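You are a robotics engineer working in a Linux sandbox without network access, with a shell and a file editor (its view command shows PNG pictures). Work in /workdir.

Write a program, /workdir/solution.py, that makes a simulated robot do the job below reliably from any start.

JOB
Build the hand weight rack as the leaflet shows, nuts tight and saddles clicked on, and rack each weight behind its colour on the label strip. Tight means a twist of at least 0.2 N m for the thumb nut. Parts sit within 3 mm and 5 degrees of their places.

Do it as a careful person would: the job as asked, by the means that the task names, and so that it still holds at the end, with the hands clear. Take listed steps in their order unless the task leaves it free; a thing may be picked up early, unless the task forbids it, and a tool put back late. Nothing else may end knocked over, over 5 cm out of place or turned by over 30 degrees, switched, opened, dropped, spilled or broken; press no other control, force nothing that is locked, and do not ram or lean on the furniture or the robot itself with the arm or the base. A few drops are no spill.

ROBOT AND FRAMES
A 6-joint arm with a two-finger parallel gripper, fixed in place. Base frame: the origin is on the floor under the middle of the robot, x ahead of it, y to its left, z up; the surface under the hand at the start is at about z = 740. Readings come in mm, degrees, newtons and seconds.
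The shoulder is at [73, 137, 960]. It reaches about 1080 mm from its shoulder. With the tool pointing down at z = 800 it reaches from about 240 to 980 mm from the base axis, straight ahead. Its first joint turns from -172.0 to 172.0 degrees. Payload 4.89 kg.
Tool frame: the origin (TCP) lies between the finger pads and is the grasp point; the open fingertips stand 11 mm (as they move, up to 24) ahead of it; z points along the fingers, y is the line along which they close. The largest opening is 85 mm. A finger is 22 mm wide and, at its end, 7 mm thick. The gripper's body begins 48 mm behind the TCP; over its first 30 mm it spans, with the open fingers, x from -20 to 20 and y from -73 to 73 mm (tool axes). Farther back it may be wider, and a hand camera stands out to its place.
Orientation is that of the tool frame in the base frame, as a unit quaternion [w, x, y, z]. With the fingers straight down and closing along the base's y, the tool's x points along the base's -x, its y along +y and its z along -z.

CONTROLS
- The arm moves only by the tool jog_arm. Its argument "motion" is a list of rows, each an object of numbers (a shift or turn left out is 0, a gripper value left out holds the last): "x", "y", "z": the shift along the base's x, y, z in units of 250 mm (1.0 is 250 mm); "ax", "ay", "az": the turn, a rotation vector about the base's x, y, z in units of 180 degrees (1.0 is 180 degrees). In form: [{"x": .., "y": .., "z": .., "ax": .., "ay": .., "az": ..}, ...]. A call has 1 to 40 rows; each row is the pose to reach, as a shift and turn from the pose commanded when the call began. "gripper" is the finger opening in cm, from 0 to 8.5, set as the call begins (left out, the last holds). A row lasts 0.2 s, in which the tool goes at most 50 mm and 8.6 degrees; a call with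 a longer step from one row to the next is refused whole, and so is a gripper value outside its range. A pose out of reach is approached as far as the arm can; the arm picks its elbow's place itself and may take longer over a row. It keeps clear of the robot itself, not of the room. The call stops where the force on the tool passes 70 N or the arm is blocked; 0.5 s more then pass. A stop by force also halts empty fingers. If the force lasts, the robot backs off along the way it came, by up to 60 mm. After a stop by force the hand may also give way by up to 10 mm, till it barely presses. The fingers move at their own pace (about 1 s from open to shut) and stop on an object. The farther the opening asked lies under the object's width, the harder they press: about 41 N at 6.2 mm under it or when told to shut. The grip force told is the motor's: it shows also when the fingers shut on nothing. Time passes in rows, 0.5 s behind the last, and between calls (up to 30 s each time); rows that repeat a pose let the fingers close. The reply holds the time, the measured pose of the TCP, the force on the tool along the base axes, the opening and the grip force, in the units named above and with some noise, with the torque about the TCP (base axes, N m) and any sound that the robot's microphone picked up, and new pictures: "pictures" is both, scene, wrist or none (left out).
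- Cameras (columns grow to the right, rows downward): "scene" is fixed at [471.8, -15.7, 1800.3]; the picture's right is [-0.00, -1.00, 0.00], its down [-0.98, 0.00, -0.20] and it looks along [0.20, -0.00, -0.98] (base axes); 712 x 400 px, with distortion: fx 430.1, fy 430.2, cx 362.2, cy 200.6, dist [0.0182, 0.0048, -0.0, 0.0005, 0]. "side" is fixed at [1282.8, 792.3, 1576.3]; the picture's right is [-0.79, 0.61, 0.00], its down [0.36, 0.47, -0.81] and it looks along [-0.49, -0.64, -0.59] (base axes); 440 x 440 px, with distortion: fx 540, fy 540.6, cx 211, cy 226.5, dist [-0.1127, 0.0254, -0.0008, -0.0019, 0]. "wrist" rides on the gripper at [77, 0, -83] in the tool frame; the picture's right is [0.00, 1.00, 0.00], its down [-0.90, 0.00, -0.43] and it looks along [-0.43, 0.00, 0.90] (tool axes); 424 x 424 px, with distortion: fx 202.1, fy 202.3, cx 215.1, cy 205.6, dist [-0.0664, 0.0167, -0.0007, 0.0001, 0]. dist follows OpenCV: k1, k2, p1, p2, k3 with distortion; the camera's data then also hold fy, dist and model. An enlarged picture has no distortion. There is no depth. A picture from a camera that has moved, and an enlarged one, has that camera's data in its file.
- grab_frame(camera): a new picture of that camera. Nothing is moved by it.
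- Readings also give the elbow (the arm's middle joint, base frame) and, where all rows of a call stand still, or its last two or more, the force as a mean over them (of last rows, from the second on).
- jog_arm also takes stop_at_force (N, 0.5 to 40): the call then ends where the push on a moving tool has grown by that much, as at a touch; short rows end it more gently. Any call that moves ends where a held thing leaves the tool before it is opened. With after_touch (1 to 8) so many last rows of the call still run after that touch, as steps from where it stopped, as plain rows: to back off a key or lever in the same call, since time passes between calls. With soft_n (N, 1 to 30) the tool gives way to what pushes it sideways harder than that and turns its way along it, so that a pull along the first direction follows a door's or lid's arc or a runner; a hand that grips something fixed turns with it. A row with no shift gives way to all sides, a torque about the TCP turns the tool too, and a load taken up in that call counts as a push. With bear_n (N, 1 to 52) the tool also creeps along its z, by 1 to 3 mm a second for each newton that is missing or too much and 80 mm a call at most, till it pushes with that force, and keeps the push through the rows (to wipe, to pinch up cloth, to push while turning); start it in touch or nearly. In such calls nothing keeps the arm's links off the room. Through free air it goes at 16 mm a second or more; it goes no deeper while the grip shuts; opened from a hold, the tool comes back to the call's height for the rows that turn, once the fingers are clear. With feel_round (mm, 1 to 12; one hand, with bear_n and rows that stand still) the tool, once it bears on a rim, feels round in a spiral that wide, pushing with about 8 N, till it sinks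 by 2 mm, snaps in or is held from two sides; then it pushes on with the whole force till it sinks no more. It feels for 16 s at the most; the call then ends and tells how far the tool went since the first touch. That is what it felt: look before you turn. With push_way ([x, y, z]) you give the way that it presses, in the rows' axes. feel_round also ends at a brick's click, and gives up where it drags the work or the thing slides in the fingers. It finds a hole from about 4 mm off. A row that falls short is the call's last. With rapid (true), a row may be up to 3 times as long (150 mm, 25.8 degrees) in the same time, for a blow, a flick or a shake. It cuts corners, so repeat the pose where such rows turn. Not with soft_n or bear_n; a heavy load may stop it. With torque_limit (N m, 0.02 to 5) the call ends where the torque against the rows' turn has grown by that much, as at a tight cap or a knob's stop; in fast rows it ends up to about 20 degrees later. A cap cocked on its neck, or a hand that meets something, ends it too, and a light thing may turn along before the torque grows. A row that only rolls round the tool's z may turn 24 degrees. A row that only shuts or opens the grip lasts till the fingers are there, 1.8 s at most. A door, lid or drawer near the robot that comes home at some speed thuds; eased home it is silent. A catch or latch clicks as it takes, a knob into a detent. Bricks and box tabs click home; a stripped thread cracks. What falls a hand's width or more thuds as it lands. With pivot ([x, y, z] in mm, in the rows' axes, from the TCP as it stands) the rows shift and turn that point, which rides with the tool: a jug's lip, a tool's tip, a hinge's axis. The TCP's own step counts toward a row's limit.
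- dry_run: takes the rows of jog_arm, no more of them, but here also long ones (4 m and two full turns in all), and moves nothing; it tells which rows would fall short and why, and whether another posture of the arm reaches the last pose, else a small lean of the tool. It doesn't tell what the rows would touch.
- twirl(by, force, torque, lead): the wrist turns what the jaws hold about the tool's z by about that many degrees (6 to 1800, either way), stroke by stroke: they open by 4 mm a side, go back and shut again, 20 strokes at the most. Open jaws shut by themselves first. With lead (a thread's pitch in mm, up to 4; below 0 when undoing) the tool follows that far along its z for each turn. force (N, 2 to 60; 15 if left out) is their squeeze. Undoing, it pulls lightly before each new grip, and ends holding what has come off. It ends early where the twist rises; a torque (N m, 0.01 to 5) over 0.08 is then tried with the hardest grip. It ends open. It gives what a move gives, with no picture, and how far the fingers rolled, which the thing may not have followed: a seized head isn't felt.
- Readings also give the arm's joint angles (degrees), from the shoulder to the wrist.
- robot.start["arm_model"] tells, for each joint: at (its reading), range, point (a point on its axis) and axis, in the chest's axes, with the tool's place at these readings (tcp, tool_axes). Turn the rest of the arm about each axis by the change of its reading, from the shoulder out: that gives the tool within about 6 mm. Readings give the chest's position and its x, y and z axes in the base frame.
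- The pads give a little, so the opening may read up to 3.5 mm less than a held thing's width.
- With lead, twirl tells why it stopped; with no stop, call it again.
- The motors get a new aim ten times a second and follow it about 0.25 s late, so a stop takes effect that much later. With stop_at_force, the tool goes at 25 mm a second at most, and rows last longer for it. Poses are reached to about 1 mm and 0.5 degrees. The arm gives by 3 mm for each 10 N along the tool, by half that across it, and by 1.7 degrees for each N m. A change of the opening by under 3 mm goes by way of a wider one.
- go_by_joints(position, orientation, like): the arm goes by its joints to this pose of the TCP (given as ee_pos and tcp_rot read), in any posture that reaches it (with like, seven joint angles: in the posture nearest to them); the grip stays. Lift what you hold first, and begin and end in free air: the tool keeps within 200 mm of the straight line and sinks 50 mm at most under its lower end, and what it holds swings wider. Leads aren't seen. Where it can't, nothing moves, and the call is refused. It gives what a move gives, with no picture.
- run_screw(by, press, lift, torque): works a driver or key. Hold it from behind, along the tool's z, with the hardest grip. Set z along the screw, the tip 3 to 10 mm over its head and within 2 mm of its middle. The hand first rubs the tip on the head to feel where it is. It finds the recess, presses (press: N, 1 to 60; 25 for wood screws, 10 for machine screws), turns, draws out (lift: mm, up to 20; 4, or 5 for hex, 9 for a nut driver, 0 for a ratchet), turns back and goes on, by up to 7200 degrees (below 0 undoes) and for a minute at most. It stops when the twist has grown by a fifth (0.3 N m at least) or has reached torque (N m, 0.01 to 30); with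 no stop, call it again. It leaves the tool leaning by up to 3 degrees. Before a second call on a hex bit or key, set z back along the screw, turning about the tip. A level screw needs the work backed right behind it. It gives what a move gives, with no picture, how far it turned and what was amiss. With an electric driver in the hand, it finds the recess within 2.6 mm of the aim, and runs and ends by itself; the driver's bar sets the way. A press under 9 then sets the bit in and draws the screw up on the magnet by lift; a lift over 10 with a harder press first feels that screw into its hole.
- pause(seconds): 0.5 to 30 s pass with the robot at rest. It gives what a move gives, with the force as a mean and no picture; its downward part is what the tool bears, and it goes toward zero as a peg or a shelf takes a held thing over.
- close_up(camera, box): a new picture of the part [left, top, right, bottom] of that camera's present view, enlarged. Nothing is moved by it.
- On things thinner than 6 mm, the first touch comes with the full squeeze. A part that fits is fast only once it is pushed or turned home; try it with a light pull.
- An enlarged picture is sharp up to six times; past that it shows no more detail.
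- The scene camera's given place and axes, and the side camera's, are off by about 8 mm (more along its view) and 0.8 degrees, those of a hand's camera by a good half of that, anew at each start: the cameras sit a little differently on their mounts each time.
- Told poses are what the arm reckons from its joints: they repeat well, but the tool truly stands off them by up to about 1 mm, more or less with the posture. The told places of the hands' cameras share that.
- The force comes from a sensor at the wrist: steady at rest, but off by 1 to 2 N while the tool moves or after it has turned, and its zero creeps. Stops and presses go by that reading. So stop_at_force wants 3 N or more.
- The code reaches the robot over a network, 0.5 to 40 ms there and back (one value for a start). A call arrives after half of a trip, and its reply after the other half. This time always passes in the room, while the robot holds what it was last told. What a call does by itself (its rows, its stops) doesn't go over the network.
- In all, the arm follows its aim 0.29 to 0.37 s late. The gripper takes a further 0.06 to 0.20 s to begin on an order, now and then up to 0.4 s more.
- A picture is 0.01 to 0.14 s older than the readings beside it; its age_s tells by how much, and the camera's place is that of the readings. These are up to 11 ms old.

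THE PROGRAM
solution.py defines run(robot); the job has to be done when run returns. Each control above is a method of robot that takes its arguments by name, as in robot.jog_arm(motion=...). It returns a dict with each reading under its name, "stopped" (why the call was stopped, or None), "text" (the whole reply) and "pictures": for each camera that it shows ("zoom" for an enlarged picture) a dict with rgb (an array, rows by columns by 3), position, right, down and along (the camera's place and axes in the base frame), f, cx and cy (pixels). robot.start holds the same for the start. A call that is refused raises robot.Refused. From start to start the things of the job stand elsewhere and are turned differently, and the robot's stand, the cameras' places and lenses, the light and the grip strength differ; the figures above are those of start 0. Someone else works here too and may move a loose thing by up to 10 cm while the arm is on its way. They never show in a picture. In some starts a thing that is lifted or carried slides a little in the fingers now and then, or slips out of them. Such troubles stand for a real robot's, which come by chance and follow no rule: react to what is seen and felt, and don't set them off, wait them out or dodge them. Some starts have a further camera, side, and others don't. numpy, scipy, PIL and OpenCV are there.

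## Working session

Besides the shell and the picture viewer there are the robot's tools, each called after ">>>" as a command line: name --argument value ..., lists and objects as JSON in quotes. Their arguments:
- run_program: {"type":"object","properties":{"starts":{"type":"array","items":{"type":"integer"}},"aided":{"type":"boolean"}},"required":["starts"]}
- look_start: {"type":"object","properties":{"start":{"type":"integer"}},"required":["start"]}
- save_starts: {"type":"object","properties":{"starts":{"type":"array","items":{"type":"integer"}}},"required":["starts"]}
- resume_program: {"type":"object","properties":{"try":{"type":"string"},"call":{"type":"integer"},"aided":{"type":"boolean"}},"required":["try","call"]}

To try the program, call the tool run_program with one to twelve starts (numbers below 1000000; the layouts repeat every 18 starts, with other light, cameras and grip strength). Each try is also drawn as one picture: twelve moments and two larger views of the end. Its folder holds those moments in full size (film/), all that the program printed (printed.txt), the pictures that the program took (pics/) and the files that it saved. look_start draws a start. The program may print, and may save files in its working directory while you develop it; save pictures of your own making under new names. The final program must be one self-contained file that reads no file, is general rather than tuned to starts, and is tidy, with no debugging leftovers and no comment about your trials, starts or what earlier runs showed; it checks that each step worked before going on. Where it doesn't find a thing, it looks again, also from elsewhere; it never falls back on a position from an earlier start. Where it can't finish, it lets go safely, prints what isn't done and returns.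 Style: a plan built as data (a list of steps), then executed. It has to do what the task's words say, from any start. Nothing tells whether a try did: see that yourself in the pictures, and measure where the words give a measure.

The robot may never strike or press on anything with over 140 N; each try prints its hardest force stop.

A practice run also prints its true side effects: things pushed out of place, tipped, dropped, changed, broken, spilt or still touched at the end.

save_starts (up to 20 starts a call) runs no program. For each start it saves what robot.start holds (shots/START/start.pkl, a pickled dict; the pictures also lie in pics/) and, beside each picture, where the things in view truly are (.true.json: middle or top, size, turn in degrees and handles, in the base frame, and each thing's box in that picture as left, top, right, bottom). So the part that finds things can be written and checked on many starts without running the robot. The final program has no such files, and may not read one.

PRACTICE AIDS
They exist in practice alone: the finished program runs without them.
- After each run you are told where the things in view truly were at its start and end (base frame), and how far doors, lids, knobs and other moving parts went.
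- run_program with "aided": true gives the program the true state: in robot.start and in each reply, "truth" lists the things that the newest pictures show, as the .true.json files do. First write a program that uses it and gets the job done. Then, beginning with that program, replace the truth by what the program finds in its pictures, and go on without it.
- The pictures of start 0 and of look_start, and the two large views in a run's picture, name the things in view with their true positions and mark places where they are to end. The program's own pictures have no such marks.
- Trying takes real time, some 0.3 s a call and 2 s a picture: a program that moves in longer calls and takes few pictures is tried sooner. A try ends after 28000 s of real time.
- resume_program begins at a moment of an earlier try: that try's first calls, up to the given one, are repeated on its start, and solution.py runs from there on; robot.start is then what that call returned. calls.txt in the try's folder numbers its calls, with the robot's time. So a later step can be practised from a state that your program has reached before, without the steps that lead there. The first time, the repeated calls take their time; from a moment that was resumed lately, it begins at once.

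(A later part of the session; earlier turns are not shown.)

View /workdir/runs/029_start282/film.png

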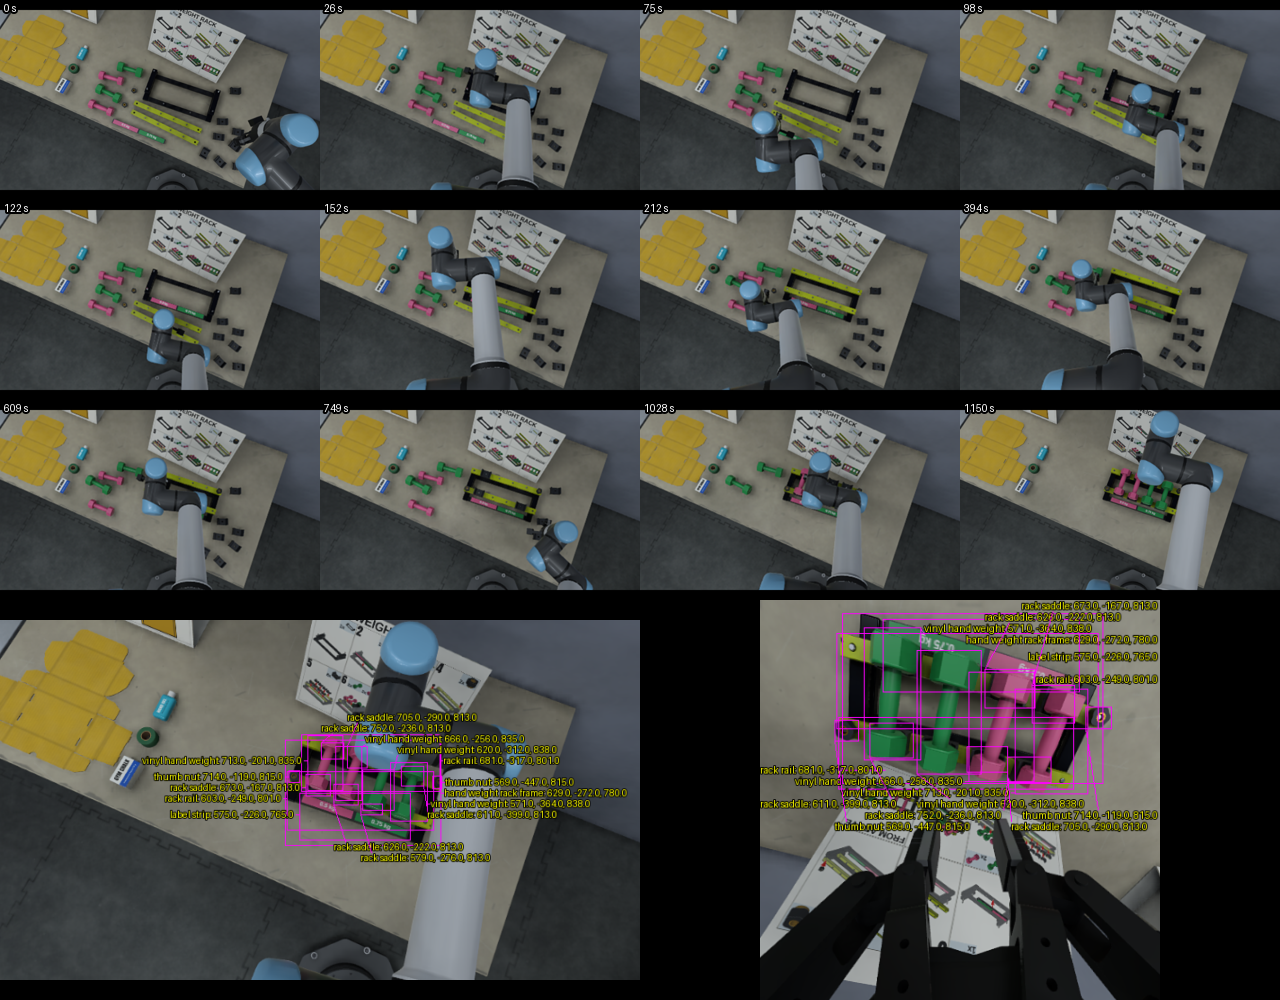

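```bash
cd /workdir && ls runs/029_start282/pics | grep png | tail -6; python3 - <<'EOF'
from PIL import Image, ImageDraw
import glob
ds=sorted(glob.glob('runs/029_start*'))
W=500
for part,name in ((ds[:6],'v/end29a.png'),(ds[6:],'v/end29b.png')):
    m=Image.new('RGB',(3*W,2*W))
    for i,d in enumerate(part):
        p=sorted(glob.glob(d+'/pics/*.png'))[-1]
        im=Image.open(p).convert('RGB'); im.thumbnail((W,W)) if max(im.size)>W else None
        if max(im.size)<W: im=im.resize((W,int(W*im.size[1]/im.size[0])))
        ImageDraw.Draw(im).text((5,5),d[-3:]+' '+p.split('/')[-1],fill=(255,255,0))
        m.paste(im,((i%3)*W,(i//3)*W))
    m.save(name)
m=Image.new('RGB',(3*560,4*350))
for i,d in enumerate(ds):
    im=Image.open(sorted(glob.glob(d+'/film/*'))[-1]).convert('RGB').resize((560,350))
    ImageDraw.Draw(im).text((5,25),d[-3:],fill=(255,255,0))
    m.paste(im,((i%3)*560,(i//3)*350))
m.save('v/end29c.png')
EOF
for d in runs/029_start*; do echo $d $(grep -c twirl $d/calls.txt); done
```

```text
734_zoom.png
736_zoom.png
738_zoom.png
740_zoom.png
742_zoom.png
743_zoom.png
runs/029_start267 6
runs/029_start277 6
runs/029_start278 6
runs/029_start279 6
runs/029_start280 6
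runs/029_start281 6
runs/029_start282 6
runs/029_start283 6
runs/029_start284 6
runs/029_start285 6
runs/029_start286 6
runs/029_start287 6
```

View /workdir/v/end29a.png

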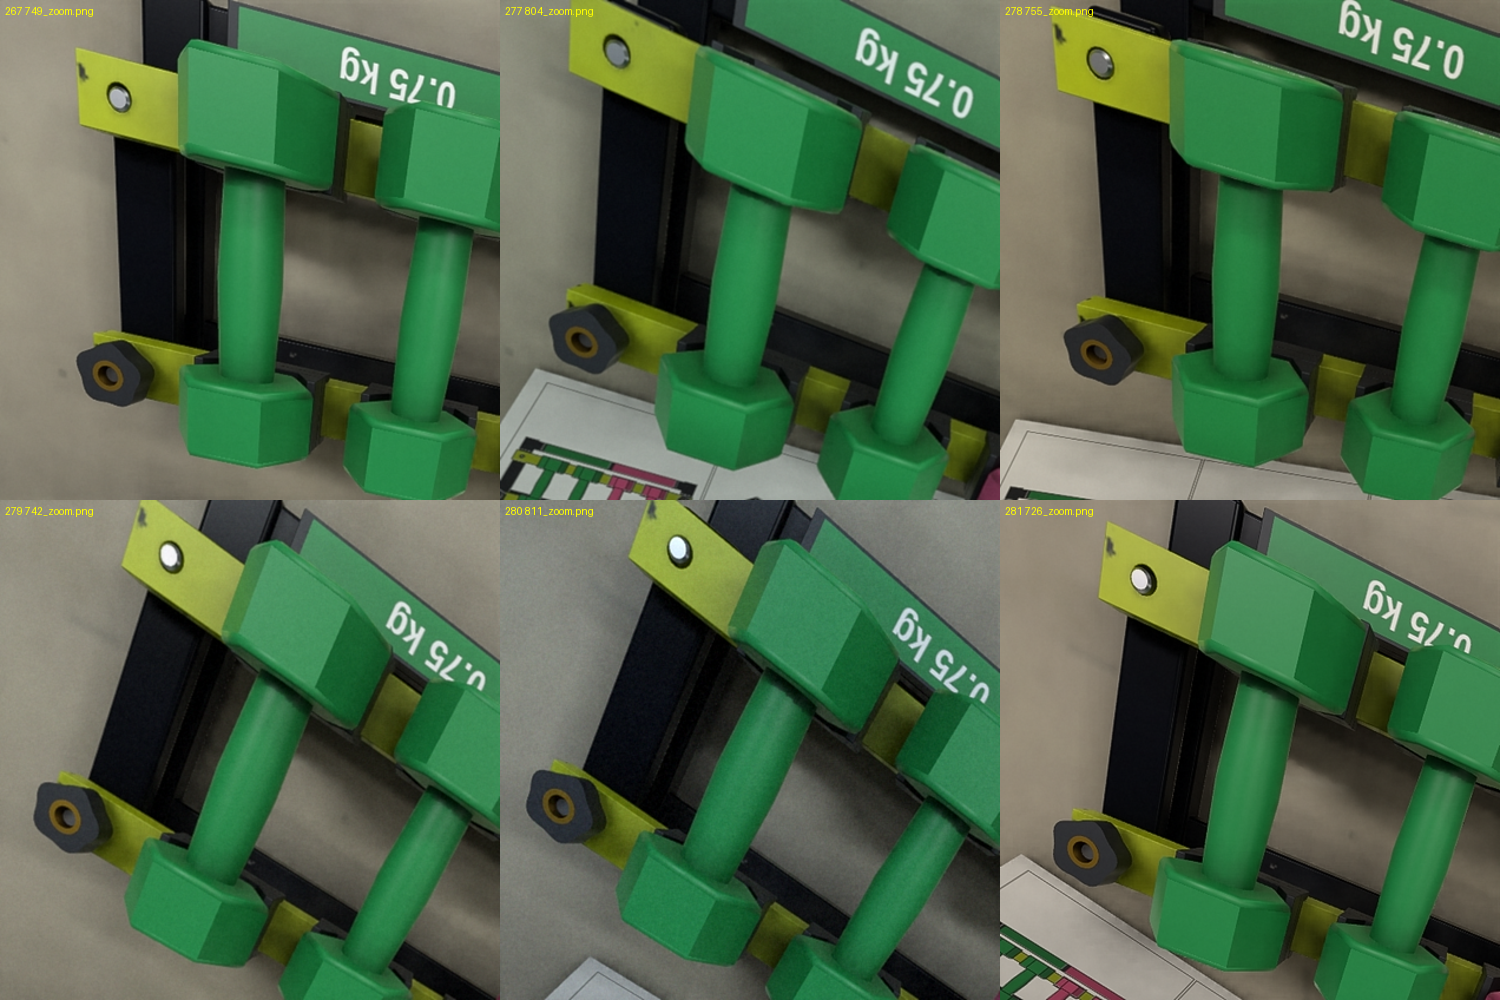

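View /workdir/v/end29b.png

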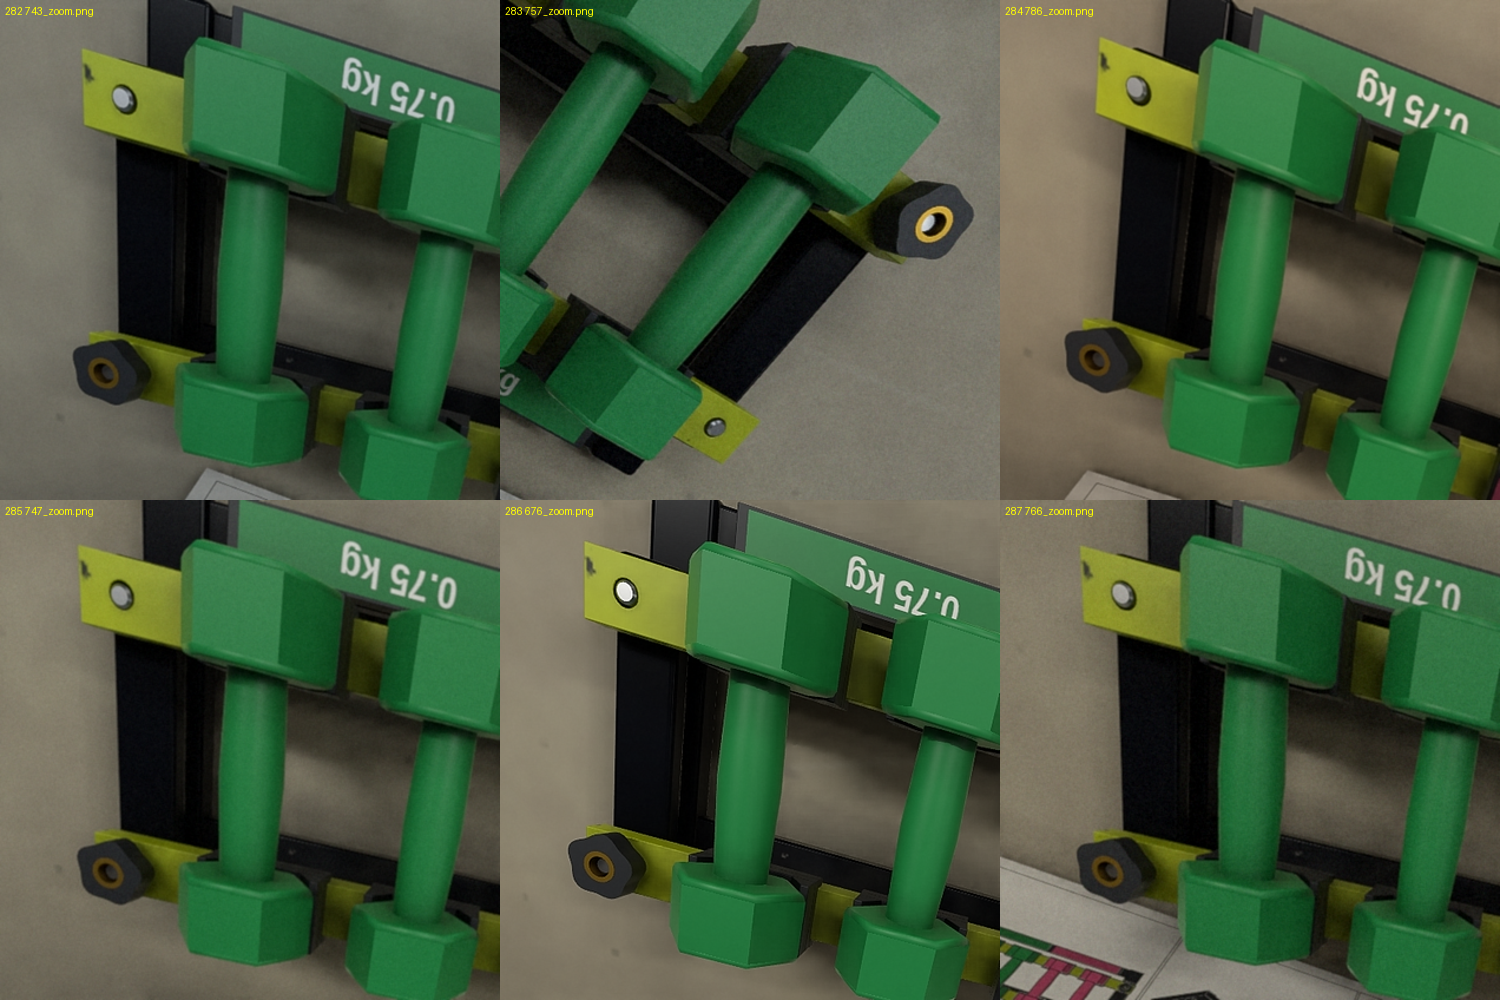

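View /workdir/v/end29c.png

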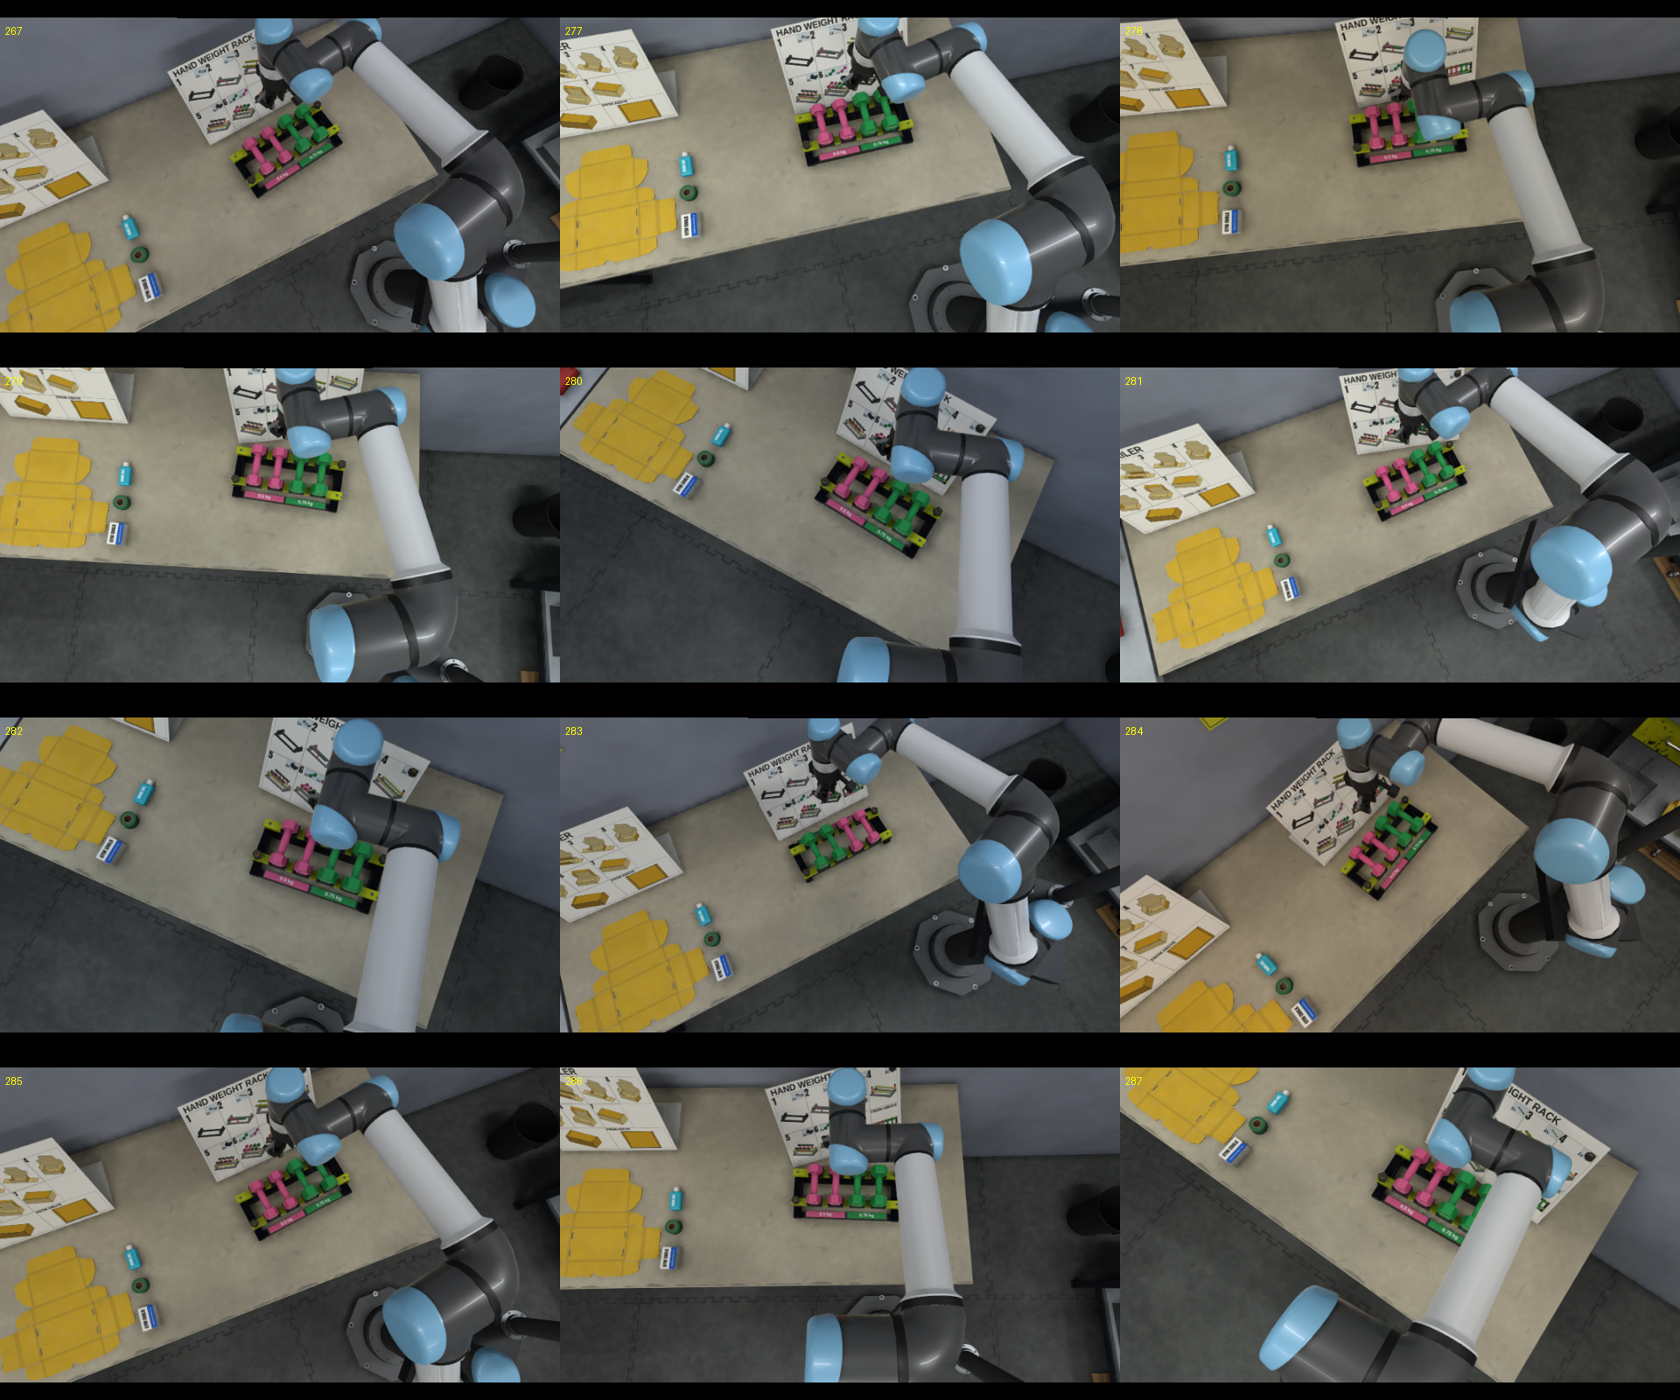

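```bash
cd /workdir && sed -n 1,700p solution.py
```

```text
"""Builds the hand weight rack and racks the weights.

Every part is found by laying a model of its outline over pictures of the wrist
camera, which is first calibrated on the rack's frame. The job itself is the list
that make_plan() returns; run() works it off step by step. Units are mm, degrees
and newtons, and poses are 4 x 4 matrices in the base frame unless said otherwise.
"""
import re
from contextlib import suppress
from dataclasses import dataclass
from functools import lru_cache
from itertools import product, takewhile

import cv2
import numpy as np
from scipy.ndimage import gaussian_filter1d, map_coordinates, maximum_filter1d
from scipy.spatial import ConvexHull
from scipy.spatial.transform import Rotation


class Trouble(Exception):
    """Something did not go as planned."""


class OutOfReach(Trouble):
    """The arm cannot get to a pose."""


class Missing(Trouble):
    """A part is not to be found."""


# ------------------------------------------------------------------ poses and boxes

def pose(x=0.0, y=0.0, z=0.0, yaw=0.0, pitch=0.0, roll=0.0):
    result = np.eye(4)
    result[:3, :3] = Rotation.from_euler("ZYX", [yaw, pitch, roll], degrees=True).as_matrix()
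    result[:3, 3] = x, y, z
    return result


def twist(change):
    """The pose for three shifts and a rotation vector in radians."""
    result = np.eye(4)
    result[:3, :3] = Rotation.from_rotvec(change[3:]).as_matrix()
    result[:3, 3] = change[:3]
    return result


inverse = np.linalg.inv


def apply(where, points):
    return np.asarray(points, float) @ where[:3, :3].T + where[:3, 3]


def shifted(where, x=0.0, y=0.0, z=0.0):
    result = where.copy()
    result[:3, 3] += x, y, z
    return result


def at_height(where, z):
    return shifted(where, z=z - where[2, 3])


def yaw_of(where):
    return np.degrees(np.arctan2(where[1, 0] - where[0, 1], where[0, 0] + where[1, 1]))


def bearing_of(vector):
    return np.degrees(np.arctan2(vector[1], vector[0]))


def tilt_of(where):
    return np.degrees(np.arccos(np.clip(where[2, 2], -1, 1)))


def wrap(angle, period=360.0):
    return (angle + period / 2) % period - period / 2


def distance(a, b):
    return np.linalg.norm(a[:3, 3] - b[:3, 3])


def level_distance(a, b):
    return np.linalg.norm(a[:2, 3] - b[:2, 3])


def turn_between(a, b):
    """The rotation vector, in base axes, that turns a into b."""
    return Rotation.from_matrix(b[:3, :3] @ a[:3, :3].T).as_rotvec(degrees=True)


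def angle_between(a, b):
    return np.linalg.norm(turn_between(a, b))


def box_distance(points, where, boxes):
    """The signed distance of each point from the nearest of some boxes."""
    over = np.abs(apply(inverse(where), points)[:, None] - boxes.mean(1)) - np.ptp(boxes, axis=1) / 2
    return (np.linalg.norm(np.maximum(over, 0), axis=2) + np.minimum(over.max(2), 0)).min(1)


def ray_entry(origin, points, where, boxes):
    """Where the rays to the points first enter a box: 0 is the origin, 1 the point."""
    back = inverse(where)
    start = apply(back, origin)
    rays = apply(back, points) - start + 1e-9
    entry = np.full(len(points), np.inf)
    for low, high in boxes:
        a, b = (low - start) / rays, (high - start) / rays
        enters, leaves = np.minimum(a, b).max(1), np.maximum(a, b).min(1)
        entry = np.where((enters < leaves) & (enters > 0), np.minimum(entry, enters), entry)
    return entry


# ------------------------------------------------------------------ the parts
# A part's origin lies in the middle of its underside, with x along its length.

SIDE_X = 172.0                  # the frame's studs and pins, and the rails' holes
RAIL_Y = (-35.0, 69.0)          # front rail and back rail
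STRIP_Y = -71.0
PEG_X = (-108.0, -36.0, 36.0, 108.0)
BAR_TOP = 17.5                  # carries the label strip
BEAM_TOP = 50.0                 # carries the rails
STUD_TOP = 80.0
RAIL_HEIGHT = 16.0
SKIRT = 7.0                     # how far a saddle reaches down the sides of its rail
SADDLE_FLOOR = 15.0
THREAD_PITCH = 1.25

BAR_SLIDES = tuple(pose(x) for x in range(-35, 36, 7) if x)
ON_EDGE = ((0, 46), (0, -46))           # from a lower edge a bar settles on its underside

SOLID, ON_TOP, BENEATH = 0, 1, -1


@dataclass
class Piece:
    """A convex solid, or else a mark that lies on an upper or a lower face."""
    points: np.ndarray
    colour: str
    kind: int = SOLID
    crisp: float = np.inf       # how far below its top its edges can be measured while it is upright


@dataclass(eq=False)
class Shape:
    name: str
    pieces: list
    symmetry: float             # the turn about z after which it looks the same
    clues: tuple = ()           # the colours that it is searched by
    details: tuple = ()         # where along a long part a closer look pays
    lookalikes: tuple = ()      # changes of its pose that leave most of its outline in place
    rests: tuple = ()           # pitch and roll at which it can be set down on the way to being upright

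    def __post_init__(self):
        solids = [piece for piece in self.pieces if piece.kind == SOLID]
        self.colour = solids[0].colour
        self.points = np.vstack([piece.points for piece in solids])
        self.boxes = np.array([[piece.points.min(0), piece.points.max(0)] for piece in solids])
        self.cloud = cloud(self.boxes)
        self.size = np.ptp(self.points, axis=0)
        self.middle = np.array([0, 0, self.size[2] / 2])
        self.faces = [np.unique(ConvexHull(piece.points).equations.round(6), axis=0) for piece in solids]
        self.turns = [pose(yaw=yaw) for yaw in np.arange(0, 360, self.symmetry)]

    def depth(self, points):
        """How deep points lie inside the part."""
        return -np.min([(points @ faces[:, :3].T + faces[:, 3]).max(1) for faces in self.faces], axis=0)

    def resting(self, pitch, roll):
        """Its pose when it is tipped like this, touching the plane z = 0 with its middle over the origin."""
        tipped = pose(pitch=pitch, roll=roll)
        return shifted(tipped, *-apply(tipped, self.middle)[:2], -apply(tipped, self.points)[:, 2].min())

    def settled(self, where, table):
        """The pose with a face flat on the table, if it is that nearly."""
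        normals = ConvexHull(self.points).equations[:, :3] @ where[:3, :3].T
        flat = twist(np.r_[0, 0, 0, np.cross(normals[normals[:, 2].argmin()], (0, 0, -1))]) @ where
        flat = shifted(flat, *(apply(where, self.middle) - apply(flat, self.middle)))
        flat = shifted(flat, z=table - apply(flat, self.points)[:, 2].min())
        return flat if np.abs(apply(flat, self.points) - apply(where, self.points)).max() < 3 else where


@dataclass(eq=False)
class Thing:
    shape: Shape
    pose: np.ndarray
    match: float = 0.0          # the share of its outline that the last picture confirmed

    @property
    def middle(self):
        return apply(self.pose, self.shape.middle)

    @property
    def cloud(self):
        return apply(self.pose, self.shape.cloud)


def block(xs, ys, zs):
    return np.array(list(product(xs, ys, zs)), float)


def cloud(boxes):
    """Points spread through some boxes."""
    return np.vstack([block(*np.linspace(*box, 4).T) for box in boxes])


def rounded_block(xs, ys, zs, radius):
    ways = np.array([way for way in product((0, 1), repeat=3) if any(way)], float)
    ways /= np.linalg.norm(ways, axis=1, keepdims=True)
    signs = block((-1, 1), (-1, 1), (-1, 1))
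    return np.vstack([corner + sign * radius * (ways - 1) for corner, sign in zip(block(xs, ys, zs), signs)])


def bar(half_length, ys, zs):
    """A long block in four lengths, so that some of it may lie behind the camera."""
    cuts = np.linspace(-half_length, half_length, 5)
    return [block(xs, ys, zs) for xs in zip(cuts, cuts[1:])]


def ring(x, y, z, radius, corners=24):
    angles = np.arange(corners) * 2 * np.pi / corners
    return np.c_[x + radius * np.cos(angles), y + radius * np.sin(angles), np.full(corners, z)]


def pin(x, y, bottom, top):
    return np.vstack([ring(x, y, bottom, 4), ring(x, y, top - 1.2, 4), ring(x, y, top, 2.8)])


def frame_shape():
    beams = bar(160, (-82.7, -59.3), (3, 17.3)) + bar(160, (47.3, 70.7), (3, 17.3))
    fittings, pins = [], []
    for side in (-1, 1):
        x = side * SIDE_X
        beams += [rounded_block((x - 14, x + 14), (-84.7, 84.7), (3, 22), 2.5),
                  rounded_block((x - 12.7, x + 12.7), (-50.7, 84.7), (35, BEAM_TOP), 2.5)]
        fittings += [block((x - 12, x + 12), (y - 12, y + 12), (0, 3)) for y in (-71, 71)]
        fittings += [block((x - 11, x + 11), (y - 12, y + 12), (22, 35)) for y in RAIL_Y]
        pins += [(x, y, BEAM_TOP, top) for y, top in zip(RAIL_Y[::side], (68, STUD_TOP))]
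        pins.append((side * 72, STRIP_Y, BAR_TOP, 28))
    pieces = [Piece(points, "dark", crisp=3) for points in beams]
    pieces += [Piece(points, "dark", crisp=0) for points in fittings + [pin(*each) for each in pins]]
    pieces += [Piece(pin(x, y, top - 1.2, top), "metal", ON_TOP) for x, y, _, top in pins]
    return Shape("frame", pieces, 360, ("dark",))


def strip_shape():
    labels = [Piece(block(xs, (-10.65, 10.65), (14.3,)), colour, ON_TOP)
              for xs, colour in (((-140.3, -3.9), "pink"), ((3.9, 140.3), "green"))]
    body = [Piece(points, "dark", crisp=0) for points in bar(145, (-12, 12), (0, 14))]
    body += [Piece(ring(x, 0, 0, 4.6), "hole", BENEATH) for x in (-72, 72)]
    return Shape("label strip", body + labels, 360, ("pink", "green"), (-135, -72, 0, 72, 135), BAR_SLIDES,
                 ON_EDGE + ((0, 90), (0, -90), (0, 180)))


def bare_strip_shape():
    """The strip without its labels. Among shadows it may look lighter than what lies beside it."""
    pieces = [Piece(points, "any") for points in bar(145, (-12, 12), (0, 14))]
    pieces += [Piece(block((-145, 145), (-12, 12), (z,)), "any", kind) for z, kind in ((14, ON_TOP), (0, BENEATH))]
    return Shape("label strip", pieces, 180, lookalikes=BAR_SLIDES)


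def rail_shape():
    pieces = [Piece(points, "yellow") for points in bar(188, (-12.5, 12.5), (0, RAIL_HEIGHT))]
    pieces += [Piece(ring(x, 0, RAIL_HEIGHT, 4.6), "hole", ON_TOP) for x in (-SIDE_X, SIDE_X)]
    pieces += [Piece(ring(x, 0, 0, 4.6), "hole", BENEATH) for x in (-SIDE_X, SIDE_X)]
    pieces += [Piece(pin(x, 0, RAIL_HEIGHT, 23), "any", crisp=0) for x in PEG_X]
    pieces += [Piece(pin(x, 0, 21.4, 22.6), "grey", ON_TOP) for x in PEG_X]
    return Shape("rail", pieces, 180, ("yellow",), (-SIDE_X, *PEG_X, SIDE_X), BAR_SLIDES,
                 ON_EDGE + ((0, 108), (0, -108), (0, 144), (0, -144)))


def nut_shape():
    radius = 13 + np.cos(5 * np.arange(40) * 2 * np.pi / 40)
    pieces = [Piece(np.vstack([ring(0, 0, z, radius, 40) for z in (5, 18)]), "dark"),
              Piece(np.vstack([ring(0, 0, z, 9.5) for z in (0, 5)]), "brass", crisp=0),
              Piece(ring(0, 0, 18, 6.45), "brass", ON_TOP), Piece(ring(0, 0, 0, 9.5), "brass", BENEATH)]
    return Shape("thumb nut", pieces, 72, ("dark",), lookalikes=(pose(yaw=-24), pose(yaw=24)),
                 rests=((-90, 0), (180, 0)))


def saddle_shape():
    across = (-16.5, 16.5)
    pieces = [Piece(block((-26, 26), across, (SKIRT, SADDLE_FLOOR)), "dark"),
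              Piece(ring(0, 0, SADDLE_FLOOR, 4.6), "hole", ON_TOP), Piece(ring(0, 0, SKIRT, 4.6), "any", BENEATH),
              Piece(block((-15, 15), across, (SADDLE_FLOOR,)), "any", ON_TOP)]
    for side in (-1, 1):
        wing_top = block((side * 22.35, side * 25.9), across, (27.7,))
        wing_foot = block((side * 15, side * 26), across, (SADDLE_FLOOR,))
        pieces += [Piece(block((-26, 26), (side * 13.2, side * 16.5), (0, SKIRT)), "dark"),
                   Piece(np.vstack([wing_foot, wing_top]), "dark"), Piece(wing_top, "any", ON_TOP)]
    return Shape("saddle", pieces, 180, ("dark",), rests=((90, 0), (-90, 0), (0, 90), (0, -90), (0, 180)))


def weight_shape(colour, half_length, half_handle, radius):
    def turned(corners, *sections):
        points = np.vstack([ring(0, 0, x, r, corners) for x, r in sections])
        return Piece(points[:, [2, 0, 1]] + [0, 0, radius * np.sqrt(0.75)], colour)

    pieces = [turned(24, (-half_handle, 10.5), (0, 12), (half_handle, 10.5))]
    for side in (-1, 1):
        pieces.append(turned(6, (side * half_handle, radius - 2.2), (side * (half_handle + 2.2), radius),
                             (side * (half_length - 2.2), radius), (side * half_length, radius - 2.2)))
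    return Shape(colour + " weight", pieces, 180, (colour,), rests=((25, 0), (-25, 0)))


FRAME, STRIP, RAIL, NUT, SADDLE = frame_shape(), strip_shape(), rail_shape(), nut_shape(), saddle_shape()
BARS = STRIP, RAIL
WEIGHTS = PINK, GREEN = weight_shape("pink", 64.7, 39.3, 24.3), weight_shape("green", 67.2, 36.9, 27.7)

BARE = {RAIL: Shape("rail", RAIL.pieces[:4], 180, lookalikes=BAR_SLIDES), STRIP: bare_strip_shape()}

# What tells a bar's top: a colour, points that have it and points that have not.
TELLTALES = {RAIL: ("grey", block(PEG_X, (0,), (20,)), block(np.add(PEG_X, 20), (0,), (RAIL_HEIGHT,))),
             STRIP: ("pink", block((-125, -20), (-7, 7), (14,)), block((125, 20), (-7, 7), (14,)))}

# The leaflet leans back on a stand somewhere behind the frame.
LEAFLET = Shape("leaflet", [Piece(points, "any", crisp=3) for ys in ((0, 150), (150, 297))
                            for points in bar(210, ys, (-40, 0))], 360)
LEAFLET_LEAN = pose(z=4.3, roll=60.3)


# ------------------------------------------------------------------ the hand
# The hand's pose is the tool's, turned half round its y axis: z points from the
# fingertips to the wrist, and x the way that the camera leans.

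TOOL_TO_HAND = pose(pitch=180)
CAMERA_MOUNT = pose(-77.0, 0, 83.3, pitch=-25.47) @ pose(yaw=90, roll=180)


def fingertip(gap):
    """How far the fingertips stand ahead of the TCP at this opening."""
    return np.sqrt(57.15 ** 2 - (gap / 2 - 5.5) ** 2) - 32.7


def hand_boxes(gap):
    """Boxes round the fingers, the gripper's body and, last, the camera."""
    tip, half = -fingertip(gap), gap / 2
    finger = np.array([[(-11, half, tip), (11, half + 7.5, tip + 38)],
                       [(-9, half + 7, tip + 6), (9, half + 13.5, tip + 38)],
                       [(-14, half + 7, tip + 30), (14, half + 32, tip + 50)],
                       [(-19, half, tip + 38), (19, half + 16, tip + 60)],
                       [(-14, half + 7, tip + 48), (14, min(half + 46, 73), 78)]])
    mirrored = np.sort(finger * [1, -1, 1], axis=1)
    body = [[(-20, -45, 48), (20, 45, 78)], [(-38, -66, 78), (38, 66, 100)], [(-40, -40, 100), (40, 40, 190)],
            [(30, -20, 66), (54, 20, 120)], [(-100, -15, 76), (-62, 15, 120)]]
    return np.vstack([finger, mirrored, body])


@lru_cache
def hand_cloud(gap):
    return cloud(hand_boxes(gap))


# ------------------------------------------------------------------ seeing

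def tint(rgb, colour):
    """How strongly pixels show a colour, on a scale where a clear case is about 1."""
    red, green, blue = np.log(np.moveaxis(rgb, -1, 0) + 12)
< truncated lines 364-444 >
...    continue
        first = cv2.convexHull(pixels.astype(np.float32), returnPoints=False)[:, 0]
        second = np.roll(first, -1)
        if piece.kind == SOLID:
            cv2.fillConvexPoly(covered, np.round(pixels[first]).astype(np.int32), 1)
        if not crisp:
            continue
        sides = pixels[second] - pixels[first]
        lengths = np.linalg.norm(sides, axis=1) + 1e-9
        ends = np.cumsum(lengths)
        along = np.arange(1.0, ends[-1], 4.0 if ends[-1] > 200 else 2.0)
        k = np.searchsorted(ends, along)
        share = (1 - (ends[k] - along) / lengths[k])[:, None]
        near, far = share * depth[first[k], None], (1 - share) * depth[second[k], None]
        points = (piece.points[second[k]] * near + piece.points[first[k]] * far) / (near + far)
        samples = (points, pixels[first[k]] + share * sides[k], sides[k, ::-1] * [1, -1] / lengths[k, None],
                   np.full(len(k), piece.colour), np.full(len(k), piece.kind == SOLID))
        columns.append([column[points[:, 2] > piece.points[:, 2].max() - crisp] for column in samples])
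    points, pixels, normals, colours, solid = (np.concatenate(column) for column in zip(*columns))
    beside = np.clip(np.round(pixels + 2.5 * normals), 0, view.size - 1).astype(int)
    world = apply(where, points)
    keep = ~(solid & (covered[beside[:, 1], beside[:, 0]] > 0))
    marks = points[~solid]
    sights = (eye - marks) / np.linalg.norm(eye - marks, axis=1, keepdims=True)
    keep[~solid] = np.all([shape.depth(marks + way * sights) < 0.1 for way in (4, 8, 12, 16)], axis=0)
    keep[keep] = view.shows(world[keep], others, border=4)
    for other in others:
        if shape.colour in other.shape.clues:
            rim = keep & solid
            keep[rim] = np.isinf(ray_entry(view.pose[:3, 3], world[rim], other.pose, other.shape.boxes))
    return Outline(points, pixels, normals, colours, solid).only(keep)


def edge_offsets(view, outline, reach):
    """How many pixels outward of each sample its edge lies in the picture; nan where there is none."""
    step = 0.5
    offsets = np.arange(-np.ceil(reach) - 4, np.ceil(reach) + 4.1, step)
    grid = outline.pixels[:, None] + offsets[None, :, None] * outline.normals[:, None]
    sideways = (outline.normals[:, ::-1] * [1, -1])[:, None]
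    profile = sum(cv2.remap(view.rgb, (grid + k * sideways).astype(np.float32), None, cv2.INTER_LINEAR,
                            borderMode=cv2.BORDER_REPLICATE) for k in (-1.2, 0, 1.2)) / 3
    strength = np.linalg.norm(gaussian_filter1d(profile, 1 / step, axis=1, order=1), axis=2) / step
    for colour in np.unique(outline.colours):
        rows = outline.colours == colour
        if colour != "any":
            fall = -gaussian_filter1d(tint(profile[rows], colour), 1.5 / step, axis=1, order=1) / step
            strength[rows] *= np.clip(fall / 0.03, 0, 1)
        if colour in STRIP.clues:       # only its colour tells a label's edge from the strip's, close beside it
            labels = profile[rows & ~outline.solid]
            vivid = tint(labels, colour) * (labels.mean(2) + 12)
            strength[rows & ~outline.solid] = -gaussian_filter1d(vivid, 1.2 / step, axis=1, order=1) / step
    middle = strength[:, 1:-1]
    peak = (middle >= strength[:, :-2]) & (middle > strength[:, 2:]) & (middle > 2.0)
    nearness = np.exp(-(offsets[1:-1] / reach) ** 2) * (np.abs(offsets[1:-1]) <= reach)
    merit = np.sqrt(peak * middle) * nearness
    rows, best = np.arange(len(merit)), merit.argmax(1)
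    a, b, c = (strength[rows, best + k] for k in range(3))
    found = offsets[best + 1] + step * (c - a) / (2 * np.maximum(2 * b - a - c, 1e-6))
    return np.where(merit[rows, best] > 0, found, np.nan)


def matched_edges(view, shape, where, others, reach):
    """The outline with its pixels moved onto the picture's edges."""
    outline = outline_of(view, shape, where, others)
    if not len(outline.points):
        return outline
    offsets = edge_offsets(view, outline, reach)
    outline.pixels = outline.pixels + offsets[:, None] * outline.normals
    return outline.only(np.isfinite(offsets))


def edge_equations(view, camera, where, edges, scale):
    """Robustly weighted misfits of the edges, and their slopes by the part's and the camera's twist."""
    relative = inverse(camera) @ where
    local = apply(relative, edges.points)
    flat = local[:, :2] / local[:, 2:]
    misfit = ((flat * view.focal + view.centre - edges.pixels) * edges.normals).sum(1)
    slope = np.c_[edges.normals, -(flat * edges.normals).sum(1)] * view.focal / local[:, 2:]
    own = slope @ relative[:3, :3]
    weight = 1 / (scale * (1 + (misfit / (2 * scale)) ** 2))
    return (misfit * weight, np.c_[own, np.cross(edges.points, own)] * weight[:, None],
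            -np.c_[slope, np.cross(local, slope)] * weight[:, None])


def spread(x, y, z, roll, pitch, yaw, axes=np.eye(4)):
    """The stiffness that holds a pose which may be off by about so much along and about these axes."""
    turn = np.kron(np.eye(2), axes[:3, :3])
    return turn @ np.diag(np.r_[x, y, z, np.radians([roll, pitch, yaw])] ** -2) @ turn.T


def fit(views, shape, guess, others=(), reach=5.0, freedom=None, start=None):
    """The part near the guess whose outline lies best on the edges, looked for within reach mm.

    With no freedom given, the part may only slide and turn as on a level surface.
    """
    if freedom is None:
        freedom = spread(10, 10, 0.01, 0.003, 0.003, 10, inverse(guess))
    where = guess if start is None else start
    middle = apply(where, shape.middle)
    widest = [max(reach * view.focal / np.linalg.norm(middle - view.pose[:3, 3]), 3) for view in views]
    for windows in np.geomspace(widest, 2.5, 5):
        matches = [matched_edges(view, shape, where, others, window) for view, window in zip(views, windows)]
        if sum(len(edges.points) for edges in matches) < 12:
            return Thing(shape, guess)
        for sharpness in (2, 3, 5):
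            change = inverse(guess) @ where
            normal = freedom.copy()
            pull = freedom @ np.r_[change[:3, 3], Rotation.from_matrix(change[:3, :3]).as_rotvec()]
            for view, edges, window in zip(views, matches, windows):
                misfit, slopes, _ = edge_equations(view, view.pose, where, edges, window / sharpness)
                normal += slopes.T @ slopes
                pull += slopes.T @ misfit
            where = where @ twist(-np.linalg.solve(normal, pull))
    return Thing(shape, where, agreement(views, shape, where, others))


def best_fit(views, shape, guess, others, reach, freedom=None, changes=()):
    """As fit, but where the match is not full it also tries changes of the guess, and poses that look alike."""
    def best(first, starts):
        fits = [first] + [fit(views, shape, guess, others, reach, freedom, start) for start in starts]
        return max(fits, key=lambda each: each.match + 0.02 * (each is first))

    part = fit(views, shape, guess, others, reach, freedom)
    part = best(part, [guess @ change for change in changes if part.match < 0.75])
    return best(part, [part.pose @ change for change in shape.lookalikes if part.match < 0.95])


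def confirmed(view, shape, where, others=(), colour=None, within=0.4):
    """For each sample of a part's outline, or of its edges of one colour: whether the picture has an edge there."""
    outline = outline_of(view, shape, where, others)
    if colour:
        outline = outline.only(outline.colours == colour)
    if not len(outline.points):
        return np.zeros(0, bool)
    depth = np.linalg.norm(apply(where, outline.points.mean(0)) - view.pose[:3, 3])
    tolerance = max(1.0, within * view.focal / depth)
    return np.abs(edge_offsets(view, outline, 3 * tolerance)) < tolerance


def agreement(views, shape, where, others=(), colour=None, within=0.4):
    """The share of the outline that the pictures confirm to within so many mm."""
    samples = np.concatenate([confirmed(view, shape, where, others, colour, within) for view in views])
    return float(samples.mean()) if len(samples) >= 8 else 0.0


def calibrate(views, frame_pose, correction, reach):
    """The wrist camera's error of mounting and the frame's pose that explain all the views."""
    count = len(views)
    slips = np.zeros((count, 3))        # the arm's own small error at each view
    stiffness = np.r_[np.diag(spread(50, 50, 50, 0.001, 0.001, 10)), np.diag(spread(9, 9, 9, 1, 1, 1)),
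                      np.full(3 * count, 0.05 ** -2)]
    for window in np.geomspace(reach, 2.5, 7):
        matches = []
        for view, slip in zip(views, slips):
            view.pose = view.told @ correction @ pose(*slip)
            matches.append(matched_edges(view, FRAME, frame_pose, (), window))
        for scale in (window / 2, window / 3, window / 5):
            normal, pull = np.diag(stiffness), stiffness * np.r_[np.zeros(12), slips.ravel()]
            for k, (view, edges) in enumerate(zip(views, matches)):
                camera = view.told @ correction @ pose(*slips[k])
                misfit, by_frame, by_camera = edge_equations(view, camera, frame_pose, edges, scale)
                slopes = np.c_[by_frame, by_camera, np.zeros((len(misfit), 3 * count))]
                slopes[:, 12 + 3 * k:15 + 3 * k] = by_camera[:, :3]
                normal += slopes.T @ slopes
                pull += slopes.T @ misfit
            change = -np.linalg.solve(normal, pull)
            frame_pose, correction = frame_pose @ twist(change[:6]), correction @ twist(change[6:12])
            slips += change[12:].reshape(-1, 3)
    for view in views:
        view.pose = view.told @ correction
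    return correction, frame_pose


def stencil(view, shape, colour, where, level, cell, half):
    """Weights that are positive on a part's silhouette, as cast on a level plane, and negative round it."""
    pieces = [piece for piece in shape.pieces if piece.colour == colour]
    inside = np.zeros((2 * half + 1, 2 * half + 1), np.uint8)
    centre = apply(where, shape.middle)[:2]
    for piece in pieces:
        spots = (view.cast(apply(where, piece.points) - view.pose[:3, 3], level)[:, :2] - centre) / cell + half
        cv2.fillConvexPoly(inside, cv2.convexHull(np.round(spots * 16).astype(np.int32)), 1, shift=4)
    band = cv2.dilate(inside, np.ones((5, 5), np.uint8)) - inside
    core = cv2.erode(inside, cv2.getStructuringElement(cv2.MORPH_CROSS, (3, 3)))
    return (core / max(core.sum(), 1) - band / max(band.sum(), 1)).astype(np.float32) / 2


def search(view, shape, centre, radius, table, least=0.6):
    """Rough poses, best first, at which such a part may be standing on the table round the centre."""
    length = shape.size[0]
    cell = np.clip(length / 40, 1.5, 4.0)
    level = table + shape.middle[2]
    half, tile = int((0.6 * length + 35) / cell), int(max(150, length) / cell)
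    count = int(np.ceil(2 * radius / cell))
    axis = (np.arange(count + 2 * half) - half) * cell - radius
    xs, ys = np.meshgrid(centre[0] + axis, centre[1] + axis)
    ground = np.c_[xs.ravel(), ys.ravel(), np.full(xs.size, level)]
    pixels = view.project(ground)[0].reshape(*xs.shape, 2).astype(np.float32)
    seen = view.shows(ground).reshape(xs.shape)
    maps = {colour: cv2.remap(view.mask(colour, view.pose[2, 3] - table), pixels, None, cv2.INTER_LINEAR) * seen
            for colour in shape.clues}
    turns = [pose(yaw=yaw) for yaw in np.arange(0, shape.symmetry, min(15, 1000 / length))]
    score, which = np.zeros((count, count)), np.zeros((count, count), int)
    for row, column in product(range(0, count, tile), repeat=2):
        window = np.s_[row:row + tile + 2 * half, column:column + tile + 2 * half]
        if min((layer[window] > 0).sum() for layer in maps.values()) * cell ** 2 < 4 * length:
            continue
        x, y = xs[window].mean(), ys[window].mean()
        scores = np.array([np.mean([cv2.matchTemplate(
            layer[window], stencil(view, shape, colour, shifted(turn, x, y, table), level, cell, half), cv2.TM_CCORR)
            for colour, layer in maps.items()], axis=0) for turn in turns])
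        score[row:row + tile, column:column + tile] = scores.max(0)
        which[row:row + tile, column:column + tile] = scores.argmax(0)
    xs, ys = xs[half:-half, half:-half], ys[half:-half, half:-half]
    found = []
    while score.max() > least and len(found) < 16:
        best = np.unravel_index(score.argmax(), score.shape)
        found.append(shifted(turns[which[best]], xs[best], ys[best], table))
        local = apply(inverse(found[-1]), np.dstack([xs, ys, np.full(xs.shape, level)])) - shape.middle
        score[(np.abs(local) < 0.8 * shape.size).all(2)] = 0
    return found


class Traces:
    """For a box of space: where several views show a part's colour that none of the known things accounts for."""

    def __init__(self, views, shape, things, low, high):
        self.shape, self.low = shape, low
        self.cell = max(2.0, np.cbrt(np.prod(high - low) / 300000))
        counts = np.ceil((high - low) / self.cell).astype(int) + 1
        self.points = low + self.cell * np.indices(counts).reshape(3, -1).T
        votes = np.array([self.votes(view, things) for view in views])
        open_ = (votes > 0).any(0)
        for view, vote in zip(views, votes):
            vote[open_] *= view.shows(self.points[open_], things)
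        for thing in things:
            open_[open_] = box_distance(self.points[open_], thing.pose, thing.shape.boxes) > -2
        self.field = np.where(open_, np.minimum(votes, 2 * votes).mean(0), -1).clip(-1).reshape(counts)

    def votes(self, view, things):
        colours = {self.shape.colour, *self.shape.clues}
        depth = np.linalg.norm(self.points.mean(0) - view.pose[:3, 3])
        mask = np.max([view.mask(colour, depth) for colour in colours], axis=0)
        bore = int(14 * view.focal / depth) | 1
        mask = cv2.morphologyEx(mask, cv2.MORPH_CLOSE, cv2.getStructuringElement(cv2.MORPH_ELLIPSE, (bore, bore)))
        known = np.zeros(mask.shape, np.uint8)
        pieces = [(apply(thing.pose, piece.points), piece.colour in colours | {"any", "hole"})
                  for thing in things for piece in thing.shape.pieces if piece.kind * thing.pose[2, 2] >= 0]
        for points, alike in sorted(pieces, key=lambda piece: piece[0][:, 2].mean()):
            pixels = view.project(points)[0].clip(-9000, 9000)
            cv2.fillConvexPoly(known, cv2.convexHull(pixels.round().astype(np.int32)), int(alike))
        known = cv2.dilate(known, np.ones((3, 3), np.uint8), iterations=int(1 + view.focal / depth))
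        mask = np.where(known, np.minimum(mask, 0), mask)
        return map_coordinates(mask, view.project(self.points)[0].T[::-1], order=1)

    def best_pose(self, random, count=1200):
        """The pose, turned any way, at which the part covers the most traces, if any; those are then used up."""
        shape = self.shape
```

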